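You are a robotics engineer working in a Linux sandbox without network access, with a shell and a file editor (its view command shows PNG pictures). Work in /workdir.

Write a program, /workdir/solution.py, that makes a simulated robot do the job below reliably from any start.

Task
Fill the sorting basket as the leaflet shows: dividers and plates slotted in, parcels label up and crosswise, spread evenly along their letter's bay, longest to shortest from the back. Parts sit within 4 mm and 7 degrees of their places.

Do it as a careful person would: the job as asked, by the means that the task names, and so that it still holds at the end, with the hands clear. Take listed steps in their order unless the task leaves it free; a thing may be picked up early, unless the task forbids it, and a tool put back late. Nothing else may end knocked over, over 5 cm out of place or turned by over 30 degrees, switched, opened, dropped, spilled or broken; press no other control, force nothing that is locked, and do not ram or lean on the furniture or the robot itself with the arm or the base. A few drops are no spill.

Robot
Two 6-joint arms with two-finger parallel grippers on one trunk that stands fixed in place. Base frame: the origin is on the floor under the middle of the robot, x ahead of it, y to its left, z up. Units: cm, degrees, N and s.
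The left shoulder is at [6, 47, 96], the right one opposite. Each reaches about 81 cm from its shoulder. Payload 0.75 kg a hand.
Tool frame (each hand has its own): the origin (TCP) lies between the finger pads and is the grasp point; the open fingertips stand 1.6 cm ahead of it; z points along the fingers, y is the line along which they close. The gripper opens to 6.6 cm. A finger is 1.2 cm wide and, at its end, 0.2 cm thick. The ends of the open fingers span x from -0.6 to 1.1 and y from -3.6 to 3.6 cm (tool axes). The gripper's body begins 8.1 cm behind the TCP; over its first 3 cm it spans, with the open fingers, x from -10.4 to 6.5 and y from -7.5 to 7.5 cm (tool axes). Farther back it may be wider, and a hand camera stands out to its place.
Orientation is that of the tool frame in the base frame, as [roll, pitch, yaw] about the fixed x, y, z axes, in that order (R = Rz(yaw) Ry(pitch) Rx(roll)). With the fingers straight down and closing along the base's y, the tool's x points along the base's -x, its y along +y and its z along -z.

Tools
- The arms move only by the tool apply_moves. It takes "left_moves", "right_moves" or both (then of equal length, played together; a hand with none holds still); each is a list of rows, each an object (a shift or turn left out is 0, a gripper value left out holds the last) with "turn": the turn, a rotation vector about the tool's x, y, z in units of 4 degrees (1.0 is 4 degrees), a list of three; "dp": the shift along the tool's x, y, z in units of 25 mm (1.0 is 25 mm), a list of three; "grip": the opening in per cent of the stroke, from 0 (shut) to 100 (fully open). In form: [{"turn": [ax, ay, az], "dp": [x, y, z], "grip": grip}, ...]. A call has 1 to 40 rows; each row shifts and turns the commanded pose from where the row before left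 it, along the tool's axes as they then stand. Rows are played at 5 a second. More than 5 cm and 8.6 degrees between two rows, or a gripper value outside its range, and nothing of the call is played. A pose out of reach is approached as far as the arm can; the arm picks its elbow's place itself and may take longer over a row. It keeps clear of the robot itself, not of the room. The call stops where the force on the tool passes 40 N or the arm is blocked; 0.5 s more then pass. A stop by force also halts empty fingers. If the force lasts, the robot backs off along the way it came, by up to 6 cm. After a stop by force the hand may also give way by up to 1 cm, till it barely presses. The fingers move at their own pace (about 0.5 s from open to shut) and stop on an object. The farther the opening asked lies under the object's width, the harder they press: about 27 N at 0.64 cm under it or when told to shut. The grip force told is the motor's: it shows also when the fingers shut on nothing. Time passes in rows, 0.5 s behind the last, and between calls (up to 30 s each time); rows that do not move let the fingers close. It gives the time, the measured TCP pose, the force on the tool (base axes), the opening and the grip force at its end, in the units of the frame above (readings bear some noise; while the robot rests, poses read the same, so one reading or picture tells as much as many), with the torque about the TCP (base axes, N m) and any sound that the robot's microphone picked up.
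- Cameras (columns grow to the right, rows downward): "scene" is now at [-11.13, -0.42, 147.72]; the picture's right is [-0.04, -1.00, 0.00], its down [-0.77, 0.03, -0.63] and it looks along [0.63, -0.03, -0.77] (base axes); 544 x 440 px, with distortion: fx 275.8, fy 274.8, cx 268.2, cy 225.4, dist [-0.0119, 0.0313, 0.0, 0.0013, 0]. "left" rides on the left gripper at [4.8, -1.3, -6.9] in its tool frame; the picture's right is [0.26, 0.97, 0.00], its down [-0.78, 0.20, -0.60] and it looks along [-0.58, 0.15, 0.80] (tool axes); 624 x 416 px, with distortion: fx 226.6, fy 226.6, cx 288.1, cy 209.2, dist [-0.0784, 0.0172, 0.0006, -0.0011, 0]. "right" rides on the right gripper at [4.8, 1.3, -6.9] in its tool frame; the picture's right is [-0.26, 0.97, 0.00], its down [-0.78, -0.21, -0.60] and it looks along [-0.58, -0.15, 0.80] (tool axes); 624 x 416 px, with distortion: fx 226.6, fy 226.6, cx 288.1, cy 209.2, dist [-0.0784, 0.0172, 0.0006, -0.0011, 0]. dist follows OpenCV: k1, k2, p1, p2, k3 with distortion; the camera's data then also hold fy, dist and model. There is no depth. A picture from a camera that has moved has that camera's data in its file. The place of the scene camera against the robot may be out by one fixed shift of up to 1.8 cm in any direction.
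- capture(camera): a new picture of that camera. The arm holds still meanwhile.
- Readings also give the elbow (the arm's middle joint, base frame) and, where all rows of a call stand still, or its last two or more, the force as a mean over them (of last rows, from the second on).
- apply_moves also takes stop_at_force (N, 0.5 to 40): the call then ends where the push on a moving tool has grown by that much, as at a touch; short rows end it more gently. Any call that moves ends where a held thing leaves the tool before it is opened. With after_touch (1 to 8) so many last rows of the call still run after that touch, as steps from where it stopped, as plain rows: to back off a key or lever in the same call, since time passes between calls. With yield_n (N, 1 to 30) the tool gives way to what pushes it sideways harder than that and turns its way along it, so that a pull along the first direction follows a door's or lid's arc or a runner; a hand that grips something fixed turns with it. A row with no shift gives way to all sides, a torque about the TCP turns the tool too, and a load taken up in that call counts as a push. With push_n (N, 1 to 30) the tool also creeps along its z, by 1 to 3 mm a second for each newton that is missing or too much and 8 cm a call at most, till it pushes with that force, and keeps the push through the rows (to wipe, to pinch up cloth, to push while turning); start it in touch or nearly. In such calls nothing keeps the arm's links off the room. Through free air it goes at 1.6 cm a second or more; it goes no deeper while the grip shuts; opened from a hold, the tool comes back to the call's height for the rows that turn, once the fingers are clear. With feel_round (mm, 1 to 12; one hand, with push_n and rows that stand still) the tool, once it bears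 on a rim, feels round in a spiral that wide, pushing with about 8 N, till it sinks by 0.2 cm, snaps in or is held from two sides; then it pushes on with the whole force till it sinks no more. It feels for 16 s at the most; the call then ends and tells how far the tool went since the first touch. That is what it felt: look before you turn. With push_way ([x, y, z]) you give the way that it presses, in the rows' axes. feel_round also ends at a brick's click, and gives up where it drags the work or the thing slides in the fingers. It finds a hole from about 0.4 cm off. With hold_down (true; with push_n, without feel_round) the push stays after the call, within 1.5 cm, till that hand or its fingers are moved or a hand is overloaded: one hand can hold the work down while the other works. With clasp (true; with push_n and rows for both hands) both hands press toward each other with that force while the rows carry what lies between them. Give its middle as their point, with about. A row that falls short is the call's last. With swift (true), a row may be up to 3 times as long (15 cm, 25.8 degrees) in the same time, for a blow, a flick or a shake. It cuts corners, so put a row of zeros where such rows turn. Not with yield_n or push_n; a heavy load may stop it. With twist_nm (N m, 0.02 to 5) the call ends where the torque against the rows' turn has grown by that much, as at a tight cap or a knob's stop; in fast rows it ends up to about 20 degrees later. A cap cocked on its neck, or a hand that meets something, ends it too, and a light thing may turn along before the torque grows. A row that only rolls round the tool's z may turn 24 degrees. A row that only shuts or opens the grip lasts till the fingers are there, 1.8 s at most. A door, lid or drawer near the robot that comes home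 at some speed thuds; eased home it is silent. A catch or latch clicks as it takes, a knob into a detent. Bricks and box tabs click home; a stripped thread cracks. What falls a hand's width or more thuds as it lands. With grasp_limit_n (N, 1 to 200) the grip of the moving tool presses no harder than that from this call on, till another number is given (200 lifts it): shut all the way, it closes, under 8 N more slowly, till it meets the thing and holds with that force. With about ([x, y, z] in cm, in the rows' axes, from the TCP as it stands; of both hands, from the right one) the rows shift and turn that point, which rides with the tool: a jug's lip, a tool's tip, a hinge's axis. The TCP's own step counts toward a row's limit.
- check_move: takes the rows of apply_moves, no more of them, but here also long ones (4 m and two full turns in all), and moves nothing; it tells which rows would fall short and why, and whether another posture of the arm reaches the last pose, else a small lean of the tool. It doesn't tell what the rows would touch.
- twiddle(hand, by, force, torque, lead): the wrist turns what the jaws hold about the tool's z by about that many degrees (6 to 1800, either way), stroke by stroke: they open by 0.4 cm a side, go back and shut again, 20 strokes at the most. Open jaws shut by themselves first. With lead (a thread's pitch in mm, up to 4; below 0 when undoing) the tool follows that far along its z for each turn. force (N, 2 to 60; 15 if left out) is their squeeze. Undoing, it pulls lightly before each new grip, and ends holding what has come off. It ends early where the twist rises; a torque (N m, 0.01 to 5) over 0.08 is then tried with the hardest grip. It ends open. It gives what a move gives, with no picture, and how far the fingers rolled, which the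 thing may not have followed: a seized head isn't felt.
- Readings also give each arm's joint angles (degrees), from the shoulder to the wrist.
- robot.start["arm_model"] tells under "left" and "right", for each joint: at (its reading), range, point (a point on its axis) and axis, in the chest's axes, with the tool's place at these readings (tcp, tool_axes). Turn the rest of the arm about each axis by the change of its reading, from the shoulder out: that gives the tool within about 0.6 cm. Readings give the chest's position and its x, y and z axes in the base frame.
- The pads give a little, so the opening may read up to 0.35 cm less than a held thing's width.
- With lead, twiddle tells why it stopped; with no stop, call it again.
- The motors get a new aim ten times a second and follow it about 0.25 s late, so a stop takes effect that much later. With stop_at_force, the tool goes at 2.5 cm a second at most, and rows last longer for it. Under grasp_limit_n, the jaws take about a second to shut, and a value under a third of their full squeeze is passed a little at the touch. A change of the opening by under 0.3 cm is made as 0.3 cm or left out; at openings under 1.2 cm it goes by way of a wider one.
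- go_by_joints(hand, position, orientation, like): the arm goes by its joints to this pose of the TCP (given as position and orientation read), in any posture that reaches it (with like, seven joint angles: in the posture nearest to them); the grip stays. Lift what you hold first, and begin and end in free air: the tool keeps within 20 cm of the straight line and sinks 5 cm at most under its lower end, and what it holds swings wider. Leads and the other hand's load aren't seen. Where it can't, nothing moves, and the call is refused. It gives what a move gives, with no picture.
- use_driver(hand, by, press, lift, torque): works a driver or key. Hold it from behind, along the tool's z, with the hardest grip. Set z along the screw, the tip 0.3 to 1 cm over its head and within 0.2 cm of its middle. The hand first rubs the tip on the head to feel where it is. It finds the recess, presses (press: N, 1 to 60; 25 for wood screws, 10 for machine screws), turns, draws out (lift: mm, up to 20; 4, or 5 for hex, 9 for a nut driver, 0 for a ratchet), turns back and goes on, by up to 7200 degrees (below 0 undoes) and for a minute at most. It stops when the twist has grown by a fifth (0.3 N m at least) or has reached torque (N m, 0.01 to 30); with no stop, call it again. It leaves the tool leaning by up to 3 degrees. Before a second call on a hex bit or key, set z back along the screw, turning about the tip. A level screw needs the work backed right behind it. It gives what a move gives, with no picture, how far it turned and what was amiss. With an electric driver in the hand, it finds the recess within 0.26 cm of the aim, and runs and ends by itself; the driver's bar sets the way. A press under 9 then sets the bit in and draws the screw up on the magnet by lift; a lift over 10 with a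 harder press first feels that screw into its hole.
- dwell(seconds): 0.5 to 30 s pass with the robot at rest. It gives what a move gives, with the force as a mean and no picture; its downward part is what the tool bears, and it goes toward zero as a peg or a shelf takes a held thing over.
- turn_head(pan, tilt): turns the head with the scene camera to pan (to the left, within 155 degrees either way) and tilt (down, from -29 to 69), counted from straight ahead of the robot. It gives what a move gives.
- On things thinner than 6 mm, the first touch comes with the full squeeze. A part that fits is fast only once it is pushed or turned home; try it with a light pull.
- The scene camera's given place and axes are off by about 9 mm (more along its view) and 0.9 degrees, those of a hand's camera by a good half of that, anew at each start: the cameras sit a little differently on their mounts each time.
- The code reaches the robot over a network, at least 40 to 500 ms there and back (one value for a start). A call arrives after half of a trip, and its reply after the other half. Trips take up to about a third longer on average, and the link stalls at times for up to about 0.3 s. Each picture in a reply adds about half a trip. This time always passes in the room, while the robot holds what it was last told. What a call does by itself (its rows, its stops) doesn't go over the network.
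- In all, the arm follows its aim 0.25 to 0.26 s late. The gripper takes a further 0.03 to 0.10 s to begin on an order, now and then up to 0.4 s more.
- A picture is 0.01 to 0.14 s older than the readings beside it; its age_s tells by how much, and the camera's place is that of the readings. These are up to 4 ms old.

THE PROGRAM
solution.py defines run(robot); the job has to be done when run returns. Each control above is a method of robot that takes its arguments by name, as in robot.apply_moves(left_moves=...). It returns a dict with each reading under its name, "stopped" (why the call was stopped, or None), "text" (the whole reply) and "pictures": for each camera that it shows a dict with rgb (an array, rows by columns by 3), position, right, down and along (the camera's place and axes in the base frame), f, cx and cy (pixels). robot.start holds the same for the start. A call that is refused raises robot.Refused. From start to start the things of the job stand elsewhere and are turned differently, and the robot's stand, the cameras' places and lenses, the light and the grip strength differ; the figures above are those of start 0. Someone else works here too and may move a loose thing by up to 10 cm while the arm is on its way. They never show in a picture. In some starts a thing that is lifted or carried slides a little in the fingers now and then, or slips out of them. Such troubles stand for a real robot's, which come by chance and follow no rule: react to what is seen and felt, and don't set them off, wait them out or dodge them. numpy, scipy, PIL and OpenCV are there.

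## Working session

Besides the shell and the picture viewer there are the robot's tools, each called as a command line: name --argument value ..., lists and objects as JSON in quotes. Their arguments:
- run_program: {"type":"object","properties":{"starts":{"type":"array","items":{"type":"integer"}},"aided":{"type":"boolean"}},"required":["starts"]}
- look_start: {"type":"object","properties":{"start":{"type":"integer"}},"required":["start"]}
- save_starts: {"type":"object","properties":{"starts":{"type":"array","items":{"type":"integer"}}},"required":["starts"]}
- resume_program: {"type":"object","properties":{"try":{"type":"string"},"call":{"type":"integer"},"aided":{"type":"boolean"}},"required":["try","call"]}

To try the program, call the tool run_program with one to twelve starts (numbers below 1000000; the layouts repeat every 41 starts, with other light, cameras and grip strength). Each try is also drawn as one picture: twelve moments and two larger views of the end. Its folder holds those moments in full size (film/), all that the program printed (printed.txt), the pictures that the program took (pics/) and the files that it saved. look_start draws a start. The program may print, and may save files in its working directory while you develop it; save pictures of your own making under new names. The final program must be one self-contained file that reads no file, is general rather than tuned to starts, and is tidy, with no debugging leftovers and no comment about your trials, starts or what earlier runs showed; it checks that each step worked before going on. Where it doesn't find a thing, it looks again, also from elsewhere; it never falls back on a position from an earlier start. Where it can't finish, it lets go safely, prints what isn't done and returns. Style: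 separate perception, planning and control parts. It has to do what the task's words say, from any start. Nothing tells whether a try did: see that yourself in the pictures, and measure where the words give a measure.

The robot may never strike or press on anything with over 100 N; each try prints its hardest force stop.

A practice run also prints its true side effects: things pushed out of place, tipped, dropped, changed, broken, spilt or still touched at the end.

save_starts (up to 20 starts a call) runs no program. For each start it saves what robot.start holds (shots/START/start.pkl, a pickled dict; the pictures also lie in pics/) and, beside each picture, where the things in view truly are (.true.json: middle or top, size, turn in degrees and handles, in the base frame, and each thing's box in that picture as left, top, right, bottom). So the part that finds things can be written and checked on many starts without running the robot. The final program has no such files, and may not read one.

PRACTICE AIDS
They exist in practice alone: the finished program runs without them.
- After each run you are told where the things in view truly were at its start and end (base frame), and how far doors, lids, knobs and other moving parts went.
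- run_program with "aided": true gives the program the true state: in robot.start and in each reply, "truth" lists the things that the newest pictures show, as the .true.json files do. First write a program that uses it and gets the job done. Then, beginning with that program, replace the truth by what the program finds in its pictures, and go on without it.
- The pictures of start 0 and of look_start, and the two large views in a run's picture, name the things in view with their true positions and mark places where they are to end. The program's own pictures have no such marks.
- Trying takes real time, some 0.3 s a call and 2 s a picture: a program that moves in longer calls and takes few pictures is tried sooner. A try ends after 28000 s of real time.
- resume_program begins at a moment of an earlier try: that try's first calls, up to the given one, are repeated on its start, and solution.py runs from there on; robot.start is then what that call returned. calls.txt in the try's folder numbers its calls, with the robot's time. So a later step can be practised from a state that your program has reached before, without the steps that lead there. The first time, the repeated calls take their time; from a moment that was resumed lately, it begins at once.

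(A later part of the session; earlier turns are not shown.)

run_program --starts '[1,2,9,13,18,21]' --aided true

```text
start 1: the program ran to its end; ended at 1949 s after 1150 calls; force stops 0; side effects: rb divider0 is still touched; picture: runs/044_start1/film.png
truly, at the start (base frame, cm): basket divider middle [45.0, -45.0, 79.7], turned -90.0 degrees; basket divider middle [45.0, -50.2, 79.7], turned -90.0 degrees; blue letter plate middle [50.0, -36.5, 78.5], turned -90.0 degrees; green letter plate middle [59.0, -36.5, 78.5], turned -90.0 degrees; yellow letter plate middle [54.5, -36.5, 78.5], turned -90.0 degrees; thick parcel middle [49.0, 28.5, 77.8], turned -84.0 degrees; flat parcel middle [40.5, -37.0, 76.7], turned -98.0 degrees; roll parcel middle [31.5, 17.5, 77.0], turned -78.0 degrees; tiny parcel middle [58.0, 17.0, 76.7], turned -100.0 degrees; long parcel middle [31.5, 28.5, 77.3], turned -95.0 degrees; short parcel middle [49.2, 17.8, 77.1], turned -86.0 degrees; slim parcel middle [40.1, 26.6, 76.8], turned -63.0 degrees; wide parcel middle [31.5, -37.0, 77.1], turned -83.0 degrees; square parcel middle [40.3, 18.5, 77.4], turned -94.0 degrees; stubby parcel middle [58.1, 25.0, 77.2], turned -81.0 degrees; sorting basket middle [46.2, -9.0, 82.2], turned -90.0 degrees
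truly, at the end (base frame, cm): basket divider middle [35.9, -1.7, 91.1], turned -87.0 degrees; basket divider middle [42.6, -12.5, 80.1], turned -87.0 degrees; blue letter plate middle [50.0, -36.4, 78.5], turned -90.0 degrees; yellow letter plate middle [54.5, -36.4, 78.5], turned -90.0 degrees; thick parcel middle [49.0, 28.6, 77.8], turned -84.0 degrees; flat parcel middle [40.5, -36.9, 76.7], turned -98.0 degrees; roll parcel middle [31.5, 17.6, 77.0], turned -78.0 degrees; tiny parcel middle [58.0, 17.1, 76.7], turned -100.0 degrees; long parcel middle [31.5, 28.6, 77.3], turned -95.0 degrees; short parcel middle [49.2, 17.9, 77.1], turned -86.0 degrees; slim parcel middle [40.1, 26.7, 76.8], turned -64.0 degrees; wide parcel middle [31.5, -36.9, 77.1], turned -83.0 degrees; square parcel middle [40.3, 18.6, 77.4], turned -94.0 degrees; stubby parcel middle [58.1, 25.1, 77.2], turned -81.0 degrees; sorting basket middle [42.4, -6.8, 82.2], turned -87.0 degrees; parcel kit board middle [45.0, -8.9, 76.9], turned -90.0 degrees
truly, parts that move: right drawer of the table slides from 0 (shut) to 310 (open) mm: 0 at the start, 0 to 0 on the way, 0 at the end; left drawer of the table slides from 0 (shut) to 310 (open) mm: 0 at the start, 0 to 0 on the way, 0 at the end
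trouble: dropped on purpose
trouble: the left divider does not go in
trouble: the left divider does not go in
trouble: the left divider does not go in
trouble: the left divider does not go in
left divider False
trouble: dropped on purpose
right divider True
trouble: the right arm cannot reach there
trouble: the left divider does not go in
trouble: the left divider does not go in

start 2: the program ran to its end; ended at 1002 s after 449 calls; force stops 0; side effects: none; picture: runs/044_start2/film.png
truly, at the start (base frame, cm): basket divider middle [45.0, -30.0, 79.7], turned -90.0 degrees; basket divider middle [45.0, -35.2, 79.7], turned -90.0 degrees; blue letter plate middle [50.0, -21.5, 78.5], turned -90.0 degrees; green letter plate middle [59.0, -21.5, 78.5], turned -90.0 degrees; yellow letter plate middle [54.5, -21.5, 78.5], turned -90.0 degrees; thick parcel middle [47.8, 45.1, 77.8], turned 35.0 degrees; flat parcel middle [40.5, -22.0, 76.7], turned -98.0 degrees; roll parcel middle [33.4, 32.7, 77.0], turned -101.0 degrees; tiny parcel middle [56.6, 35.9, 76.7], turned -123.0 degrees; long parcel middle [31.5, 43.5, 77.3], turned -95.0 degrees; short parcel middle [49.2, 32.8, 77.1], turned -86.0 degrees; slim parcel middle [39.5, 42.7, 76.8], turned -89.0 degrees; wide parcel middle [31.5, -22.0, 77.1], turned -83.0 degrees; square parcel middle [40.3, 33.5, 77.4], turned -94.0 degrees; stubby parcel middle [58.2, 44.0, 77.2], turned -75.0 degrees; sorting basket middle [46.2, 6.0, 82.2], turned -90.0 degrees
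truly, at the end (base frame, cm): basket divider middle [44.7, -30.1, 77.6], turned 90.0 degrees; basket divider middle [46.1, -28.6, 78.0], turned 89.0 degrees; blue letter plate middle [50.0, -21.4, 78.5], turned -91.0 degrees; green letter plate middle [59.0, -21.5, 78.5], turned -90.0 degrees; yellow letter plate middle [54.5, -21.4, 78.5], turned -90.0 degrees; thick parcel middle [47.8, 45.1, 77.8], turned 35.0 degrees; flat parcel middle [40.4, -20.8, 76.7], turned -91.0 degrees; roll parcel middle [33.4, 32.7, 77.0], turned -101.0 degrees; tiny parcel middle [56.6, 35.9, 76.7], turned -123.0 degrees; long parcel middle [31.5, 43.5, 77.3], turned -95.0 degrees; short parcel middle [49.2, 32.8, 77.1], turned -86.0 degrees; slim parcel middle [39.5, 42.7, 76.8], turned -89.0 degrees; wide parcel middle [31.2, -21.1, 77.1], turned -88.0 degrees; square parcel middle [40.3, 33.5, 77.4], turned -94.0 degrees; stubby parcel middle [58.2, 44.0, 77.2], turned -75.0 degrees
truly, parts that move: right drawer of the table slides from 0 (shut) to 310 (open) mm: 0 at the start, 0 to 0 on the way, 0 at the end; left drawer of the table slides from 0 (shut) to 310 (open) mm: 0 at the start, 0 to 0 on the way, 0 at the end
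trouble: dropped on purpose
trouble: the fingers missed the left divider
trouble: the fingers missed the left divider
trouble: the fingers missed the left divider
trouble: a move was stopped: stopped in row 4 (right hand): the held thing left the tool; the commanded pose is now the measured one
left divider False
trouble: dropped on purpose
the right divider is not to be found
right divider False
trouble: the fingers missed the left divider
trouble: the fingers missed the left divider
trouble: the fingers missed the left divider
trouble: the fingers missed the left divider
trouble: the fingers missed the left divider
left divider False
the right divider is not to be found
right divider False

start 9: the program ran to its end; ended at 1004 s after 429 calls; force stops 0; side effects: none; picture: runs/044_start9/film.png
truly, at the start (base frame, cm): basket divider middle [50.0, -30.0, 79.7], turned -90.0 degrees; basket divider middle [50.0, -35.2, 79.7], turned -90.0 degrees; blue letter plate middle [55.0, -21.5, 78.5], turned -90.0 degrees; green letter plate middle [64.0, -21.5, 78.5], turned -90.0 degrees; yellow letter plate middle [59.5, -21.5, 78.5], turned -90.0 degrees; thick parcel middle [54.0, 43.5, 77.8], turned -84.0 degrees; flat parcel middle [45.5, -22.0, 76.7], turned -98.0 degrees; roll parcel middle [36.5, 32.5, 77.0], turned -78.0 degrees; tiny parcel middle [59.7, 34.6, 76.7], turned 94.0 degrees; long parcel middle [36.5, 43.5, 77.3], turned -95.0 degrees; short parcel middle [54.2, 32.8, 77.1], turned -86.0 degrees; slim parcel middle [44.8, 47.9, 76.8], turned 42.0 degrees; wide parcel middle [36.5, -22.0, 77.1], turned -83.0 degrees; square parcel middle [45.3, 33.5, 77.4], turned -94.0 degrees; stubby parcel middle [66.1, 32.7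, 77.2], turned 89.0 degrees; sorting basket middle [51.2, 6.0, 82.2], turned -90.0 degrees
truly, at the end (base frame, cm): basket divider middle [40.9, 9.7, 80.1], turned -90.0 degrees; basket divider middle [40.7, -1.5, 80.1], turned -90.0 degrees; blue letter plate middle [55.0, -21.5, 78.5], turned -90.0 degrees; green letter plate middle [64.0, -21.5, 78.5], turned -90.0 degrees; yellow letter plate middle [59.5, -21.5, 78.5], turned -90.0 degrees; thick parcel middle [54.0, 43.5, 77.8], turned -84.0 degrees; flat parcel middle [45.5, -22.0, 76.7], turned -98.0 degrees; roll parcel middle [36.5, 32.5, 77.0], turned -78.0 degrees; tiny parcel middle [59.7, 34.6, 76.7], turned 94.0 degrees; long parcel middle [36.5, 43.5, 77.3], turned -95.0 degrees; short parcel middle [54.2, 32.8, 77.1], turned -86.0 degrees; slim parcel middle [44.8, 47.9, 76.8], turned 42.0 degrees; wide parcel middle [36.5, -22.0, 77.1], turned -83.0 degrees; square parcel middle [45.3, 33.5, 77.4], turned -94.0 degrees; stubby parcel middle [66.1, 32.7, 77.2], turned 89.0 degrees
truly, parts that move: right drawer of the table slides from 0 (shut) to 310 (open) mm: 0 at the start, 0 to 0 on the way, 0 at the end; left drawer of the table slides from 0 (shut) to 310 (open) mm: 0 at the start, 0 to 0 on the way, 0 at the end
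trouble: dropped on purpose
left divider True
trouble: dropped on purpose
trouble: the fingers missed the right divider
trouble: the fingers missed the right divider
trouble: the fingers missed the right divider
trouble: the fingers missed the right divider
right divider False
trouble: a move was stopped: stopped in row 4 (right hand): the held thing left the tool; the commanded pose is now the measured one
trouble: the fingers missed the right divider
right divider True

start 13: the program ran to its end; ended at 572 s after 251 calls; force stops 0; side effects: none; picture: runs/044_start13/film.png
truly, at the start (base frame, cm): basket divider middle [45.0, -30.0, 79.7], turned -90.0 degrees; basket divider middle [45.0, -35.2, 79.7], turned -90.0 degrees; blue letter plate middle [50.0, -21.5, 78.5], turned -90.0 degrees; green letter plate middle [59.0, -21.5, 78.5], turned -90.0 degrees; yellow letter plate middle [54.5, -21.5, 78.5], turned -90.0 degrees; thick parcel middle [47.5, 47.7, 77.8], turned -98.0 degrees; flat parcel middle [40.5, -22.0, 76.7], turned -98.0 degrees; roll parcel middle [31.5, 32.5, 77.0], turned -78.0 degrees; tiny parcel middle [57.0, 36.1, 76.7], turned 2.0 degrees; long parcel middle [31.5, 43.5, 77.3], turned -95.0 degrees; short parcel middle [49.2, 32.8, 77.1], turned -86.0 degrees; slim parcel middle [38.7, 43.2, 76.8], turned 89.0 degrees; wide parcel middle [31.5, -22.0, 77.1], turned -83.0 degrees; square parcel middle [40.3, 33.5, 77.4], turned -94.0 degrees; stubby parcel middle [58.6, 45.2, 77.2], turned -145.0 degrees; sorting basket middle [46.2, 6.0, 82.2], turned -90.0 degrees
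truly, at the end (base frame, cm): basket divider middle [41.9, -24.0, 79.7], turned -89.0 degrees; basket divider middle [40.1, 9.4, 80.1], turned -90.0 degrees; blue letter plate middle [50.0, -21.4, 78.5], turned -90.0 degrees; green letter plate middle [59.0, -21.5, 78.5], turned -90.0 degrees; yellow letter plate middle [54.5, -21.4, 78.6], turned -90.0 degrees; thick parcel middle [47.5, 47.7, 77.8], turned -98.0 degrees; flat parcel middle [40.2, -18.9, 76.7], turned -78.0 degrees; roll parcel middle [31.5, 32.5, 77.0], turned -78.0 degrees; tiny parcel middle [57.0, 36.1, 76.7], turned 2.0 degrees; long parcel middle [31.5, 43.5, 77.3], turned -95.0 degrees; short parcel middle [49.2, 32.8, 77.1], turned -86.0 degrees; slim parcel middle [38.7, 43.2, 76.8], turned 89.0 degrees; wide parcel middle [31.7, -19.3, 77.1], turned -95.0 degrees; square parcel middle [40.3, 33.5, 77.4], turned -94.0 degrees; stubby parcel middle [58.6, 45.2, 77.2], turned -145.0 degrees
truly, parts that move: right drawer of the table slides from 0 (shut) to 310 (open) mm: 0 at the start, 0 to 0 on the way, 0 at the end; left drawer of the table slides from 0 (shut) to 310 (open) mm: 0 at the start, 0 to 0 on the way, 0 at the end
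trouble: dropped on purpose
trouble: a move was stopped: stopped in row 4 (right hand): the held thing left the tool; the commanded pose is now the measured one
the left divider is not to be found
left divider False
trouble: dropped on purpose
the right divider is not to be found
right divider False
left divider True
the right divider is not to be found
right divider False

start 18: the program ran to its end; ended at 842 s after 354 calls; force stops 0; side effects: none; picture: runs/044_start18/film.png
truly, at the start (base frame, cm): basket divider middle [50.0, -40.0, 79.7], turned -90.0 degrees; basket divider middle [50.0, -45.2, 79.7], turned -90.0 degrees; blue letter plate middle [55.0, -31.5, 78.5], turned -90.0 degrees; green letter plate middle [64.0, -31.5, 78.5], turned -90.0 degrees; yellow letter plate middle [59.5, -31.5, 78.5], turned -90.0 degrees; thick parcel middle [54.0, 33.5, 77.8], turned -84.0 degrees; flat parcel middle [45.5, -32.0, 76.7], turned -98.0 degrees; roll parcel middle [38.5, 23.1, 77.0], turned 70.0 degrees; tiny parcel middle [63.0, 22.0, 76.7], turned -100.0 degrees; long parcel middle [36.5, 33.5, 77.3], turned -95.0 degrees; short parcel middle [54.2, 22.8, 77.1], turned -86.0 degrees; slim parcel middle [46.0, 37.4, 76.8], turned -101.0 degrees; wide parcel middle [36.5, -32.0, 77.1], turned -83.0 degrees; square parcel middle [45.3, 23.5, 77.4], turned -94.0 degrees; stubby parcel middle [64.1, 29.8, 77.2], turned -65.0 degrees; right drawer of the table middle [49.8, -34.0, 65.5], slid to 0.0 (shut 0.0, open 31.0)
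truly, at the end (base frame, cm): basket divider middle [40.1, 5.4, 80.1], turned -90.0 degrees; basket divider middle [40.3, -5.7, 80.1], turned -90.0 degrees; blue letter plate middle [55.0, -31.5, 78.5], turned -90.0 degrees; green letter plate middle [64.0, -31.5, 78.5], turned -90.0 degrees; yellow letter plate middle [59.5, -31.5, 78.5], turned -90.0 degrees; thick parcel middle [54.0, 33.5, 77.8], turned -84.0 degrees; flat parcel middle [45.4, -31.3, 76.7], turned -94.0 degrees; roll parcel middle [38.5, 23.1, 77.0], turned 70.0 degrees; tiny parcel middle [63.0, 22.0, 76.7], turned -100.0 degrees; long parcel middle [36.5, 33.5, 77.3], turned -95.0 degrees; short parcel middle [54.2, 22.8, 77.1], turned -86.0 degrees; slim parcel middle [46.0, 37.4, 76.8], turned -101.0 degrees; wide parcel middle [36.5, -31.0, 77.1], turned -83.0 degrees; square parcel middle [45.3, 23.5, 77.4], turned -94.0 degrees; stubby parcel middle [64.1, 29.8, 77.2], turned -65.0 degrees
truly, parts that move: right drawer of the table slides from 0 (shut) to 310 (open) mm: 0 at the start, 0 to 0 on the way, 0 at the end; left drawer of the table slides from 0 (shut) to 310 (open) mm: 0 at the start, 0 to 0 on the way, 0 at the end
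trouble: dropped on purpose
left divider True
trouble: dropped on purpose
trouble: a move was stopped: stopped in row 6 (right hand): the held thing left the tool; the commanded pose is now the measured one
right divider True

start 21: the program ran to its end; ended at 372 s after 169 calls; force stops 0; side effects: none; picture: runs/044_start21/film.png
truly, at the start (base frame, cm): basket divider middle [40.0, -40.0, 79.7], turned -90.0 degrees; basket divider middle [40.0, -45.2, 79.7], turned -90.0 degrees; blue letter plate middle [45.0, -31.5, 78.5], turned -90.0 degrees; green letter plate middle [54.0, -31.5, 78.5], turned -90.0 degrees; yellow letter plate middle [49.5, -31.5, 78.5], turned -90.0 degrees; thick parcel middle [44.1, 37.0, 77.8], turned -67.0 degrees; flat parcel middle [35.5, -32.0, 76.7], turned -98.0 degrees; roll parcel middle [26.5, 22.5, 77.0], turned -78.0 degrees; tiny parcel middle [53.0, 22.0, 76.7], turned -100.0 degrees; long parcel middle [26.5, 33.5, 77.3], turned -95.0 degrees; short parcel middle [44.2, 22.8, 77.1], turned -86.0 degrees; slim parcel middle [35.2, 34.5, 76.8], turned -104.0 degrees; wide parcel middle [26.5, -32.0, 77.1], turned -83.0 degrees; square parcel middle [35.3, 23.5, 77.4], turned -94.0 degrees; stubby parcel middle [53.1, 29.4, 77.2], turned -36.0 degrees; sorting basket middle [41.2, -4.0, 82.2], turned -90.0 degrees
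truly, at the end (base frame, cm): basket divider middle [41.4, 1.6, 80.1], turned -90.0 degrees; basket divider middle [41.5, -9.6, 80.1], turned -90.0 degrees; blue letter plate middle [45.0, -31.5, 78.5], turned -90.0 degrees; green letter plate middle [54.0, -31.5, 78.5], turned -90.0 degrees; yellow letter plate middle [49.5, -31.5, 78.5], turned -90.0 degrees; thick parcel middle [44.1, 37.0, 77.8], turned -67.0 degrees; flat parcel middle [35.5, -32.0, 76.7], turned -98.0 degrees; roll parcel middle [26.5, 22.5, 77.0], turned -78.0 degrees; tiny parcel middle [53.0, 22.0, 76.7], turned -100.0 degrees; long parcel middle [26.5, 33.5, 77.3], turned -95.0 degrees; short parcel middle [44.2, 22.8, 77.1], turned -86.0 degrees; slim parcel middle [35.2, 34.5, 76.8], turned -104.0 degrees; wide parcel middle [26.5, -32.0, 77.1], turned -83.0 degrees; square parcel middle [35.3, 23.5, 77.4], turned -94.0 degrees; stubby parcel middle [53.1, 29.4, 77.2], turned -36.0 degrees
trouble: dropped on purpose
left divider True
trouble: dropped on purpose
right divider True
```

```bash
cd /workdir && for s in 21 18 9 13 2; do echo "=== $s"; grep -v -E "sinks|basket |both|RELOCATE|TROUBLE|tilt 0$" runs/044_start$s/log.txt | sed -n '/^left divider/,$p' | cut -c1-230 | head -48; done
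```

```text
=== 21
left divider t=148 real 237 call 59 v26
 pick right axis y pad [-4.   0.   1.9] lean 10 tip 0 at [ 39.45 -40.14  79.71]
  v26 confirm moved 0.09 0 truth-est [ 0.09  0.1  -0.01] yaw 0 tilt 0 (est tilt 0)
  DROPPED left divider 0.9 1.1
  EXC Trouble('dropped on purpose')

  FOUND (array([ 40.02, -39.23,  79.7 ]), 'yaw -1 tilt 0') [([40.7, -39.1, 81.3], -90.0, 0, [77.4, 85.2]), ([40.0, -45.2, 79.7], -90.0, 0, [75.8, 83.6])] G [-0.18  0.15]
 pick right axis y pad [-4.   0.   1.9] lean 10 tip 0 at [ 40.02 -39.23  79.7 ]
  v32 confirm moved 0.20 0 truth-est [0.22 0.19 1.6 ] yaw 0 tilt 0 (est tilt 0)
 put right axis y pad [-4.    0.    1.83] lean 10 tip 0 at [41.02  1.48 80.1 ]
  v33 grip unseen truth-est [ 0.24 -0.06  1.52] yaw -1 tilt 0 (est tilt 0)
      [([40.6, 1.7, 94.3], -91.0, 0, [90.4, 98.3]), ([40.0, -45.2, 79.7], -90.0, 0, [75.8, 83.6])]
  v34 grip unseen truth-est [ 0.22 -0.08  1.53] yaw 0 tilt 0 (est tilt 1)
      [([41.4, 1.7, 89.4], -90.0, 0, [85.5, 93.4]), ([40.0, -45.2, 79.7], -90.0, 0, [75.8, 83.6])]
  seated [ 0.01  0.08 -0.24  0.25  0.09 -0.27] right
  v35 RESULT left divider +0 [0. 0. 0. 0.] truth-est [ 0.22 -0.02 -0.  ] yaw -0 tilt 0 (est tilt 0)
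right divider t=275 real 338 call 113 v36
 pick right axis y pad [0.  0.  1.9] lean 0 tip 0 at [ 39.41 -45.33  79.72]
  v36 confirm moved 0.05 0 truth-est [ 0.08  0.05 -0.02] yaw 0 tilt 0 (est tilt 0)
  DROPPED right divider -0.6 2.7
  EXC Trouble('dropped on purpose')

  FOUND (array([ 38.47, -42.79,  79.71]), 'yaw -1 tilt 0') [([41.4, 1.6, 80.1], -90.0, 0, [76.2, 84.0]), ([39.2, -42.6, 79.7], -90.0, 0, [75.8, 83.6])] G [-0.18  0.15]
 pick right axis y pad [0.  0.  1.9] lean 0 tip 0 at [ 38.47 -42.79  79.71]
  v42 confirm moved 0.01 0 truth-est [ 0.24  0.07 -0.01] yaw 0 tilt 0 (est tilt 0)
 put right axis y pad [-0.04  0.    1.79] lean 0 tip 0 at [40.94 -9.67 80.1 ]
  v43 grip unseen truth-est [ 0.39 -0.06 -0.04] yaw 0 tilt 0 (est tilt 0)
      [([41.4, 1.6, 80.1], -90.0, 0, [76.2, 84.0]), ([40.8, -9.5, 92.9], -90.0, 0, [88.9, 96.9])]
  v44 grip unseen truth-est [ 0.31 -0.12  0.05] yaw 0 tilt 0 (est tilt 0)
      [([41.4, 1.6, 80.1], -90.0, 0, [76.2, 84.0]), ([41.5, -9.6, 87.7], -90.0, 0, [83.7, 91.7])]
  seated [-0.07  0.06  0.44 -0.24 -0.05  0.11] right
  v45 RESULT right divider +0 [0. 0. 0. 0.] truth-est [ 0.31 -0.06 -0.  ] yaw -0 tilt 0 (est tilt 0)
end t=372 real 416 call 168 v46 drags 0
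=== 18
left divider t=312 real 361 call 106 v42
 pick right axis y pad [-2.   0.   1.9] lean 20 tip 0 at [ 50.06 -40.32  79.71]
  v42 confirm moved 0.07 0 truth-est [ 0.12  0.11 -0.01] yaw -0 tilt 0 (est tilt 0)
  DROPPED left divider -0.5 1.2
  EXC Trouble('dropped on purpose')

  FOUND (array([ 49.73, -36.33,  78.82]), 'yaw 0 tilt 45') [([49.2, -36.1, 78.8], -90.0, 43, [75.8, 81.8]), ([50.0, -45.2, 79.7], -90.0, 0, [75.8, 83.6])] G [ 0.13 -0.34]
 pick right axis y pad [-1.83  0.    1.92] lean 46 tip 35 at [ 49.73 -36.33  78.82]
  v48 confirm moved 0.08 1 truth-est [-0.35 -0.11 -0.02] yaw 1 tilt 43 (est tilt 45)
  scoop call 140
  SCOOPED 0.35 [ 49.65 -34.9   82.77] tilt 10 [([49.3, -35.0, 82.4], -90.0, 10, [78.5, 86.3]), ([50.0, -45.2, 79.7], -90.0, 0, [75.8, 83.6])] call 146
 put right axis y pad [-1.83  0.    1.92] lean 15 tip 0 at [40.28  2.68 80.1 ]
  v50 grip unseen truth-est [-0.25 -0.25 -0.93] yaw 0 tilt 1 (est tilt 1)
      [([39.2, 3.0, 92.1], -90.0, 1, [88.1, 96.1]), ([50.0, -45.2, 79.7], -90.0, 0, [75.8, 83.6])]
  v51 grip unseen truth-est [-0.39 -0.39 -1.03] yaw 0 tilt 1 (est tilt 1)
      [([39.8, 2.7, 87.1], -90.0, 1, [82.9, 91.3]), ([50.0, -45.2, 79.7], -90.0, 0, [75.8, 83.6])]
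  peck failed [ 0.26  0.3   2.19  0.55 -0.19 -0.2 ]
  v52 grip unseen truth-est [-0.31 -0.29 -0.91] yaw 0 tilt 1 (est tilt 1)
      [([40.2, 3.0, 87.0], -90.0, 1, [83.1, 91.0]), ([50.0, -45.2, 79.7], -90.0, 0, [75.8, 83.6])]
  seated [ 0.56  0.46  1.26  1.25 -0.53 -0.08] right
  v53 RESULT left divider +0 [0. 0. 0. 0.] truth-est [ 0.19  0.04 -0.  ] yaw -0 tilt 0 (est tilt 0)
right divider t=462 real 484 call 179 v54
 pick right axis y pad [0.  0.  1.9] lean 0 tip 0 at [ 50.07 -45.47  79.71]
  v54 confirm moved 0.03 0 truth-est [ 0.12  0.03 -0.01] yaw -0 tilt 0 (est tilt 0)
  DROPPED right divider -0.1 2.7
  EXC Trouble('dropped on purpose')

  FOUND (array([ 49.58, -42.88,  79.7 ]), 'yaw -0 tilt 0') [([40.4, 3.0, 80.1], -90.0, 0, [76.2, 84.0]), ([50.0, -42.7, 79.7], -90.0, 0, [75.8, 83.6])] G [ 0.13 -0.34]
 pick right axis y pad [0.  0.  1.9] lean 0 tip 0 at [ 49.58 -42.88  79.7 ]
  v60 confirm moved 0.19 0 truth-est [0.6 0.1 0. ] yaw -0 tilt 0 (est tilt 0)
 put right axis y pad [-0.06  0.    1.88] lean 0 tip 0 at [40.33 -8.43 80.1 ]
  STOP 217 stopped in row 6 (right hand): the held thing left the tool; the commanded pose is now the measured one
  EXC Trouble('a move was stopped: stopped in row 6 (right hand): the held thing left the tool; the commanded pose is now the measured one')

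  FOUND (array([ 49.2 , -47.07,  77.39]), 'yaw -5 tilt 112') [([40.4, 3.0, 80.1], -90.0, 0, [76.2, 84.0]), ([49.1, -46.9, 77.3], 90.0, 114, [75.0, 79.7])] G [ 0.13 -0.34]
slide to [-11.34   3.98] t=582 real 582 call 230 v66
 pick right axis y pad [ 0.  -0.  -1.9] lean 68 tip 35 at [ 49.2  -47.07  77.39]
  v74 confirm moved 0.03 0 truth-est [ 0.1  -0.13 -0.08] yaw 5 tilt 114 (est tilt 112)
  scoop call 268
  SCOOPED 0.37 [ 49.17 -45.92  81.11] tilt 148 [([40.0, 5.6, 80.1], -90.0, 0, [76.2, 84.0]), ([49.3, -46.4, 80.5], 87.0, 148, [76.7, 84.4])] call 274
 pass handover to left at [ 33.05  -6.   107.  ]
  v76 grip unseen truth-est [ 0.32 -0.04 -1.06] yaw 165 tilt 143 (est tilt 139)
      [([40.0, 5.6, 80.1], -90.0, 0, [76.2, 84.0]), ([33.2, -5.7, 106.0], -16.0, 143, [96.9, 115.1])]
  v77 offer unseen truth-est [ 0.32 -0.04 -1.06] yaw 165 tilt 143 (est tilt 139)
      [([40.0, 5.6, 80.1], -90.0, 0, [76.2, 84.0]), ([33.2, -5.7, 106.0], -16.0, 143, [96.9, 115.1])]
 put left axis y pad [-2.03  0.    1.9 ] lean 30 tip 0 at [40.08 -5.75 80.1 ]
  v78 grip unseen truth-est [ 0.53 -0.08  1.1 ] yaw -0 tilt 5 (est tilt 1)
      [([40.0, 5.6, 80.1], -90.0, 0, [76.2, 84.0]), ([39.8, -5.8, 94.3], -90.0, 5, [89.3, 99.4])]
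=== 9
left divider t=303 real 339 call 109 v42
 pick right axis y pad [-4.   0.   1.9] lean 40 tip 0 at [ 49.16 -30.38  79.71]
  v42 confirm moved 0.02 0 truth-est [ 0.06 -0.06 -0.01] yaw -0 tilt 0 (est tilt 0)
  DROPPED left divider 0.9 3.6
  EXC Trouble('dropped on purpose')

  FOUND (array([ 50.03, -26.99,  79.71]), 'yaw 0 tilt 0') [([50.6, -26.4, 79.7], -90.0, 0, [75.8, 83.6]), ([50.0, -35.2, 79.7], -90.0, 0, [75.8, 83.6])] G [-0.56 -0.08]
 pick right axis y pad [-4.   0.   1.9] lean 50 tip 0 at [ 50.03 -26.99  79.71]
  v48 confirm moved 0.15 0 truth-est [-0.19 -0.02 -0.01] yaw -0 tilt 0 (est tilt 0)
 pass handover to left at [ 40.33   6.   101.  ]
  v49 grip unseen truth-est [ 0.04 -0.39  0.04] yaw -164 tilt 41 (est tilt 41)
      [([41.2, 6.0, 101.2], 16.0, 41, [91.4, 111.0]), ([50.0, -35.2, 79.7], -90.0, 0, [75.8, 83.6])]
  v50 offer unseen truth-est [ 0.04 -0.39  0.04] yaw -164 tilt 41 (est tilt 41)
      [([41.2, 6.0, 101.2], 16.0, 41, [91.3, 111.0]), ([50.0, -35.2, 79.7], -90.0, 0, [75.8, 83.6])]
 put left axis y pad [1.95 0.   1.91] lean 0 tip 0 at [40.38  9.12 80.1 ]
  v51 grip unseen truth-est [-0.21 -0.   -0.24] yaw 0 tilt 1 (est tilt 1)
      [([40.3, 9.5, 93.0], -90.0, 1, [89.1, 97.0]), ([50.0, -35.2, 79.7], -90.0, 0, [75.8, 83.6])]
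  v52 grip unseen truth-est [-0.31 -0.1  -0.22] yaw -0 tilt 0 (est tilt 0)
      [([40.7, 9.4, 87.7], -90.0, 0, [83.8, 91.7]), ([50.0, -35.2, 79.7], -90.0, 0, [75.8, 83.6])]
  seated [ 0.18  0.04  0.18  0.07 -0.14 -0.09] left
  v53 RESULT left divider +0 [0. 0. 0. 0.] truth-est [-0.1   0.11 -0.  ] yaw 0 tilt 0 (est tilt 0)
right divider t=458 real 460 call 178 v54
 pick right axis y pad [-2.   0.   1.9] lean 0 tip 0 at [ 49.07 -35.75  79.7 ]
  v54 confirm moved 0.02 0 truth-est [0.1  0.07 0.  ] yaw -0 tilt 0 (est tilt 0)
  DROPPED right divider -0.5 1.7
  EXC Trouble('dropped on purpose')

  FOUND (array([ 48.84, -30.55,  77.78]), 'yaw 1 tilt 87') [([40.8, 9.6, 80.1], -90.0, 0, [76.2, 84.0]), ([49.7, -29.9, 77.6], 94.0, 90, [77.4, 77.8])] G [-0.56 -0.08]
 pick right axis y pad [0.  0.  1.9] lean 87 tip 68 at [ 48.84 -30.55  77.78]
  v60 confirm moved 0.19 0 truth-est [-0.06  0.05 -0.19] yaw 3 tilt 90 (est tilt 87)
  scoop call 213
  SCOOPED 0.0 [ 48.98 -28.19  80.49] tilt 18 [([40.8, 9.6, 80.1], -90.0, 0, [76.2, 84.0]), ([49.7, -31.6, 77.6], 152.0, 90, [77.4, 77.8])] call 218
  MISS 0.4 0.0
  EXC Trouble('the fingers missed the right divider')

  FOUND (array([ 48.9 , -32.1 ,  77.78]), 'yaw 1 tilt 87') [([40.8, 9.6, 80.1], -90.0, 0, [76.2, 84.0]), ([49.7, -31.6, 77.6], 152.0, 90, [77.4, 77.8])] G [-0.56 -0.08]
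 pick right axis y pad [0.  0.  1.9] lean 87 tip 68 at [ 48.9  -32.1   77.78]
  v67 confirm moved 0.13 0 truth-est [-0.06 -0.08 -0.18] yaw 60 tilt 90 (est tilt 87)
  scoop call 240
  SCOOPED 0.07 [ 48.83 -29.87  80.45] tilt 17 [([40.8, 9.6, 80.1], -90.0, 0, [76.2, 84.0]), ([49.6, -32.1, 77.6], 155.0, 90, [77.4, 77.8])] call 245
  MISS 0.4 0.07
  EXC Trouble('the fingers missed the right divider')

  FOUND (array([ 48.69, -32.68,  77.86]), 'yaw 3 tilt 88') [([40.8, 9.6, 80.1], -90.0, 0, [76.2, 84.0]), ([49.6, -32.1, 77.6], 155.0, 90, [77.4, 77.8])] G [-0.56 -0.08]
 pick right axis y pad [0.  0.  1.9] lean 88 tip 68 at [ 48.69 -32.68  77.86]
  v74 confirm moved 0.21 0 truth-est [-0.03 -0.04 -0.26] yaw 62 tilt 90 (est tilt 88)
  scoop call 265
  SCOOPED 0.0 [ 48.82 -30.68  80.56] tilt 20 [([40.8, 9.6, 80.1], -90.0, 0, [76.2, 84.0]), ([49.6, -33.0, 77.6], 158.0, 90, [77.4, 77.8])] call 270
=== 13
left divider t=260 real 303 call 103 v42
 pick right axis y pad [-4.   0.   1.9] lean 40 tip 0 at [ 45.25 -29.87  79.71]
  v42 confirm moved 0.07 0 truth-est [ 0.1  -0.16 -0.01] yaw -0 tilt 0 (est tilt 0)
  DROPPED left divider -1.4 3.2
  EXC Trouble('dropped on purpose')

  FOUND (array([ 43.3 , -25.5 ,  78.99]), 'yaw 2 tilt 37') [([43.0, -25.5, 79.1], -88.0, 36, [75.8, 82.4]), ([45.0, -35.2, 79.7], -90.0, 0, [75.8, 83.6])] G [ 0.02 -0.46]
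 pick right axis y pad [-2.   0.   1.9] lean 37 tip 35 at [ 43.3  -25.5   78.99]
  v48 confirm moved 0.05 0 truth-est [ 0.   -0.03  0.11] yaw 1 tilt 36 (est tilt 37)
  scoop call 137
  STOP 139 stopped in row 4 (right hand): the held thing left the tool; the commanded pose is now the measured one
  EXC Trouble('a move was stopped: stopped in row 4 (right hand): the held thing left the tool; the commanded pose is now the measured one')

  FOUND False [([41.9, -24.0, 79.7], -89.0, 9, [75.8, 83.6]), ([45.0, -35.2, 79.7], -90.0, 0, [75.8, 83.6])] G [ 0.02 -0.46]
  EXC NoWay('the left divider is not to be found')
right divider t=389 real 400 call 158 v57
 pick right axis y pad [-2.   0.   1.9] lean 0 tip 0 at [ 45.26 -35.15  79.7 ]
  v57 confirm moved 0.05 0 truth-est [ 0.14  0.04 -0.  ] yaw -0 tilt 0 (est tilt 0)
  DROPPED right divider -0.5 3.4
  EXC Trouble('dropped on purpose')

  FOUND False [([41.9, -24.0, 79.7], -89.0, 9, [75.8, 83.6]), ([44.6, -29.4, 77.6], 85.0, 90, [77.4, 77.8])] G [ 0.02 -0.46]
  EXC NoWay('the right divider is not to be found')
left divider t=458 real 453 call 191 v66
 pick right axis y pad [ 0.  -0.  -1.9] lean 94 tip 68 at [ 44.83 -29.54  77.75]
  v66 confirm moved 0.13 0 truth-est [ 0.22  0.1  -0.15] yaw -4 tilt 90 (est tilt 86)
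  scoop call 196
  SCOOPED 0.45 [ 45.09 -31.28  80.58] tilt 154 [([41.9, -24.0, 79.7], -89.0, 9, [75.8, 83.6]), ([44.5, -29.8, 79.1], 90.0, 144, [75.8, 82.4])] call 201
 pass handover to left at [ 40.2   0.  101. ]
  v68 grip unseen truth-est [-0.14  2.12  0.27] yaw 90 tilt 89 (est tilt 90)
      [([41.9, -24.0, 79.7], -89.0, 9, [75.8, 83.6]), ([40.3, 2.1, 101.3], -1.0, 89, [94.3, 108.3])]
  v69 offer unseen truth-est [-0.14  2.12  0.27] yaw 90 tilt 89 (est tilt 90)
      [([41.9, -24.0, 79.7], -89.0, 9, [75.8, 83.6]), ([40.3, 2.1, 101.3], -1.0, 89, [94.3, 108.3])]
 put left axis y pad [-0.09  0.    2.02] lean 0 tip 0 at [40.18  9.34 80.1 ]
  v70 grip unseen truth-est [-0.12 -0.08  1.94] yaw 0 tilt 1 (est tilt 1)
      [([41.9, -24.0, 79.7], -89.0, 9, [75.8, 83.6]), ([39.2, 9.2, 94.9], -90.0, 1, [90.8, 98.9])]
  v71 grip unseen truth-est [-0.1  -0.    1.91] yaw -0 tilt 1 (est tilt 0)
      [([41.9, -24.0, 79.7], -89.0, 9, [75.8, 83.6]), ([40.2, 9.4, 89.8], -91.0, 1, [85.7, 93.9])]
  seated [-0.14  0.05 -0.26 -0.32  0.31  0.08] left
  v72 RESULT left divider +0 [-0.  0.  0.  0.] truth-est [-0.18  0.05 -0.  ] yaw 0 tilt 0 (est tilt 0)
right divider t=534 real 528 call 236 v73
  FOUND False [([41.9, -24.0, 79.7], -89.0, 10, [75.8, 83.6]), ([40.1, 9.4, 80.1], -90.0, 0, [76.2, 84.0])] G [ 0.02 -0.46]
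  EXC NoWay('the right divider is not to be found')
end t=572 real 555 call 250 v79 drags 0
=== 2
left divider t=272 real 319 call 106 v42
 pick right axis y pad [-4.   0.   1.9] lean 40 tip 0 at [ 44.7  -29.91  79.72]
  v42 confirm moved 0.15 0 truth-est [ 0.06 -0.13 -0.02] yaw -0 tilt 0 (est tilt 0)
  DROPPED left divider -0.1 0.8
  EXC Trouble('dropped on purpose')

  FOUND (array([ 44.33, -26.97,  78.26]), 'yaw -4 tilt 88') [([44.5, -26.9, 78.1], 0.0, 90, [77.2, 79.0]), ([45.0, -35.2, 79.7], -90.0, 0, [75.8, 83.6])] G [-0.19  0.16]
slide to [-10.02   2.01] t=333 real 374 call 135 v48
 pick right axis y pad [2.17 0.   1.92] lean 88 tip 68 at [ 44.33 -26.97  78.26]
  v62 confirm moved 0.10 0 truth-est [-0.    0.09 -0.17] yaw -85 tilt 90 (est tilt 88)
  scoop call 183
  SCOOPED 0.0 [ 44.02 -24.75  81.84] tilt 21 [([44.3, -27.5, 78.1], 0.0, 90, [77.2, 79.0]), ([45.0, -35.2, 79.7], -90.0, 0, [75.8, 83.6])] call 189
  MISS 0.4 0.0
  EXC Trouble('the fingers missed the left divider')

  FOUND (array([ 44.15, -27.49,  78.33]), 'yaw -2 tilt 88') [([44.3, -27.5, 78.1], 0.0, 90, [77.2, 79.0]), ([45.0, -35.2, 79.7], -90.0, 0, [75.8, 83.6])] G [-0.19  0.16]
 pick right axis y pad [2.17 0.   1.92] lean 87 tip 68 at [ 44.15 -27.49  78.33]
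  v69 confirm moved 0.15 0 truth-est [-0.17 -0.02 -0.23] yaw -88 tilt 90 (est tilt 88)
  scoop call 209
  SCOOPED 0.03 [ 43.85 -25.54  81.2 ] tilt 21 [([44.2, -28.9, 78.0], -87.0, 82, [77.2, 78.7]), ([45.0, -35.2, 79.7], -90.0, 0, [75.8, 83.6])] call 215
  MISS 0.4 0.03
  EXC Trouble('the fingers missed the left divider')

  FOUND (array([ 44.09, -28.8 ,  78.28]), 'yaw 3 tilt 85') [([44.2, -28.9, 78.0], -87.0, 82, [77.2, 78.7]), ([45.0, -35.2, 79.7], -90.0, 0, [75.8, 83.6])] G [-0.19  0.16]
 pick right axis y pad [0.32 0.   1.99] lean 85 tip 68 at [ 44.09 -28.8   78.28]
  v76 confirm moved 0.21 0 truth-est [-0.23 -0.15 -0.28] yaw 0 tilt 82 (est tilt 85)
  scoop call 235
  SCOOPED 0.0 [ 43.71 -26.65  80.92] tilt 17 [([44.3, -29.6, 77.6], -90.0, 89, [77.3, 77.9]), ([45.0, -35.2, 79.7], -90.0, 0, [75.8, 83.6])] call 240
  MISS 0.4 0.0
  EXC Trouble('the fingers missed the left divider')

  FOUND (array([ 44.12, -29.49,  77.9 ]), 'yaw 4 tilt 91') [([44.3, -29.6, 77.6], -90.0, 89, [77.3, 77.9]), ([45.0, -35.2, 79.7], -90.0, 0, [75.8, 83.6])] G [-0.19  0.16]
 pick right axis y pad [2.17 0.   1.92] lean 91 tip 68 at [ 44.12 -29.49  77.9 ]
  v83 confirm moved 0.17 0 truth-est [-0.1  -0.15 -0.3 ] yaw -3 tilt 89 (est tilt 91)
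  scoop call 260
  STOP 263 stopped in row 4 (right hand): the held thing left the tool; the commanded pose is now the measured one
  EXC Trouble('a move was stopped: stopped in row 4 (right hand): the held thing left the tool; the commanded pose is now the measured one')

right divider t=617 real 596 call 269 v86
 pick right axis y pad [-2.   0.   1.9] lean 10 tip 0 at [ 44.69 -35.09  79.72]
  v86 confirm moved 0.04 0 truth-est [ 0.07  0.04 -0.02] yaw -0 tilt 0 (est tilt 0)
  DROPPED right divider 0.3 2.4
  EXC Trouble('dropped on purpose')

  FOUND False [([44.3, -30.1, 77.6], -92.0, 90, [77.4, 77.8]), ([44.8, -30.2, 78.0], -102.0, 90, [77.8, 78.2])] G [-0.19  0.16]
  EXC NoWay('the right divider is not to be found')
left divider t=689 real 648 call 305 v95
 pick right axis y pad [ 0.  -0.  -1.9] lean 94 tip 68 at [ 44.74 -30.29  78.18]
```

```bash
cd /workdir; for s in 1; do echo "=== $s"; grep -v -E "sinks|basket |both|RELOCATE|TROUBLE|tilt 0$" runs/044_start$s/log.txt | sed -n '/^left divider/,$p' | cut -c1-200 | head -24; done; echo; grep -v -E "sinks|basket |both|RELOCATE|TROUBLE|tilt 0$" runs/044_start9/log.txt | tail -26 | cut -c1-200
```

```text
=== 1
left divider t=282 real 343 call 106 v42
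 pick right axis y pad [-2.   0.   1.9] lean 0 tip 0 at [ 44.74 -44.97  79.7 ]
  v42 confirm moved 0.18 0 truth-est [-0.04  0.07 -0.  ] yaw -0 tilt 0 (est tilt 0)
  DROPPED left divider -1.1 2.8
  EXC Trouble('dropped on purpose')

  FOUND (array([ 46.26, -42.38,  79.71]), 'yaw 0 tilt 0') [([43.5, -42.3, 79.7], -90.0, 0, [75.8, 83.6]), ([45.0, -50.2, 79.7], -90.0, 0, [75.8, 83.6])] G [-0.44 -0.23]
 pick right axis y pad [-2.   0.   1.9] lean 0 tip 0 at [ 46.26 -42.38  79.71]
  v48 confirm moved 0.05 0 truth-est [-3.07  0.04 -0.01] yaw -0 tilt 0 (est tilt 0)
 put right axis y pad [-2.01  0.    1.94] lean 0 tip 0 at [40.23 -1.48 80.1 ]
  v49 grip unseen truth-est [-2.95 -0.11  0.03] yaw -0 tilt 0 (est tilt 1)
      [([36.9, -1.1, 93.1], -90.0, 0, [89.2, 97.1]), ([45.0, -50.2, 79.7], -90.0, 0, [75.8, 83.6])]
  v50 grip unseen truth-est [-3.33 -0.11  0.27] yaw -0 tilt 13 (est tilt 1)
      [([37.4, -1.4, 88.3], -90.0, 13, [81.4, 95.3]), ([45.0, -50.2, 79.7], -90.0, 0, [75.8, 83.6])]
  v51 grip unseen truth-est [-3.75 -0.15  0.61] yaw 0 tilt 26 (est tilt 5)
      [([38.6, -0.4, 88.6], -90.0, 26, [79.2, 98.1]), ([45.0, -50.2, 79.7], -90.0, 0, [75.8, 83.6])]
  v52 grip unseen truth-est [-3.76 -0.14  0.68] yaw 0 tilt 26 (est tilt 5)
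      [([38.6, -0.4, 88.8], -90.0, 26, [79.4, 98.3]), ([45.0, -50.2, 79.7], -90.0, 0, [75.8, 83.6])]
  v53 grip unseen truth-est [-3.77 -0.15  0.7 ] yaw 0 tilt 26 (est tilt 5)
      [([38.7, -0.3, 88.8], -90.0, 26, [79.4, 98.3]), ([45.0, -50.2, 79.7], -90.0, 0, [75.8, 83.6])]
  v54 grip unseen truth-est [-3.72 -0.18  0.79] yaw -0 tilt 26 (est tilt 5)
      [([38.6, -0.4, 88.8], -90.0, 26, [79.4, 98.3]), ([45.0, -50.2, 79.7], -90.0, 0, [75.8, 83.6])]
  v55 grip unseen truth-est [-3.75 -0.1   0.92] yaw 1 tilt 26 (est tilt 5)
      [([38.5, -0.3, 89.0], -90.0, 26, [79.5, 98.4]), ([45.0, -50.2, 79.7], -90.0, 0, [75.8, 83.6])]

  v94 confirm moved 0.30 0 truth-est [ 0.24 -0.15 -0.25] yaw 72 tilt 90 (est tilt 89)
  scoop call 338
  SCOOPED 0.0 [ 48.39 -33.29  80.29] tilt 20 [([40.8, 9.6, 80.1], -90.0, 0, [76.2, 84.0]), ([49.8, -35.3, 77.6], -173.0, 90, [77.4, 77.8])] call 343
  MISS 0.4 0.0
  EXC Trouble('the fingers missed the right divider')

  FOUND (array([ 48.9 , -35.87,  77.87]), 'yaw 8 tilt 88') [([40.8, 9.6, 80.1], -90.0, 0, [76.2, 84.0]), ([49.8, -35.3, 77.6], -173.0, 90, [77.4, 77.8])] G [-0.56 -0.08]
 pick right axis y pad [-2.   0.   1.9] lean 88 tip 60 at [ 48.9  -35.87  77.87]
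  v101 confirm moved 0.26 0 truth-est [-0.09 -0.1  -0.27] yaw -92 tilt 90 (est tilt 88)
  scoop call 365
  SCOOPED 0.46 [ 48.79 -33.9   80.75] tilt 28 [([40.8, 9.6, 80.1], -90.0, 0, [76.2, 84.0]), ([49.7, -35.7, 79.4], -83.0, 46, [76.4, 82.3])] call 370
 put right axis y pad [-2.   0.   1.9] lean 0 tip 0 at [40.29 -2.02 80.1 ]
  v103 grip unseen truth-est [-0.39 -0.28 -2.5 ] yaw 0 tilt 3 (est tilt 1)
      [([40.8, 9.6, 80.1], -90.0, 0, [76.2, 84.0]), ([39.6, -1.7, 90.5], -90.0, 3, [86.2, 94.8])]
  v104 grip unseen truth-est [-0.23 -0.33 -2.41] yaw 0 tilt 2 (est tilt 1)
      [([40.8, 9.6, 80.1], -90.0, 0, [76.2, 84.0]), ([40.8, -1.9, 85.9], -90.0, 2, [82.0, 89.8])]
  peck failed [ 0.36  1.53  4.18  3.58 -1.66  0.28]
  v105 grip unseen truth-est [-0.27 -0.86 -2.53] yaw -0 tilt 9 (est tilt 5)
      [([40.8, 9.6, 80.1], -90.0, 0, [76.2, 84.0]), ([41.0, -1.0, 85.3], -90.0, 9, [81.4, 89.2])]
  v106 grip unseen truth-est [-0.44 -0.09 -2.13] yaw 0 tilt 1 (est tilt 1)
      [([40.9, 9.6, 80.1], -90.0, 0, [76.2, 84.0]), ([40.7, -1.5, 85.7], -90.0, 1, [81.8, 89.7])]
  v107 grip unseen truth-est [-0.43 -0.1  -2.04] yaw 0 tilt 1 (est tilt 1)
      [([40.9, 9.7, 80.1], -90.0, 0, [76.2, 84.0]), ([40.8, -1.5, 85.8], -90.0, 1, [81.9, 89.7])]
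  seated [ 0.23  0.22  2.08  1.22 -0.77 -0.02] right
  v108 RESULT right divider +0 [0. 0. 0. 0.] truth-est [-0.23 -0.02 -0.  ] yaw -0 tilt 0 (est tilt 0)
end t=1003 real 877 call 428 v109 drags 0
```

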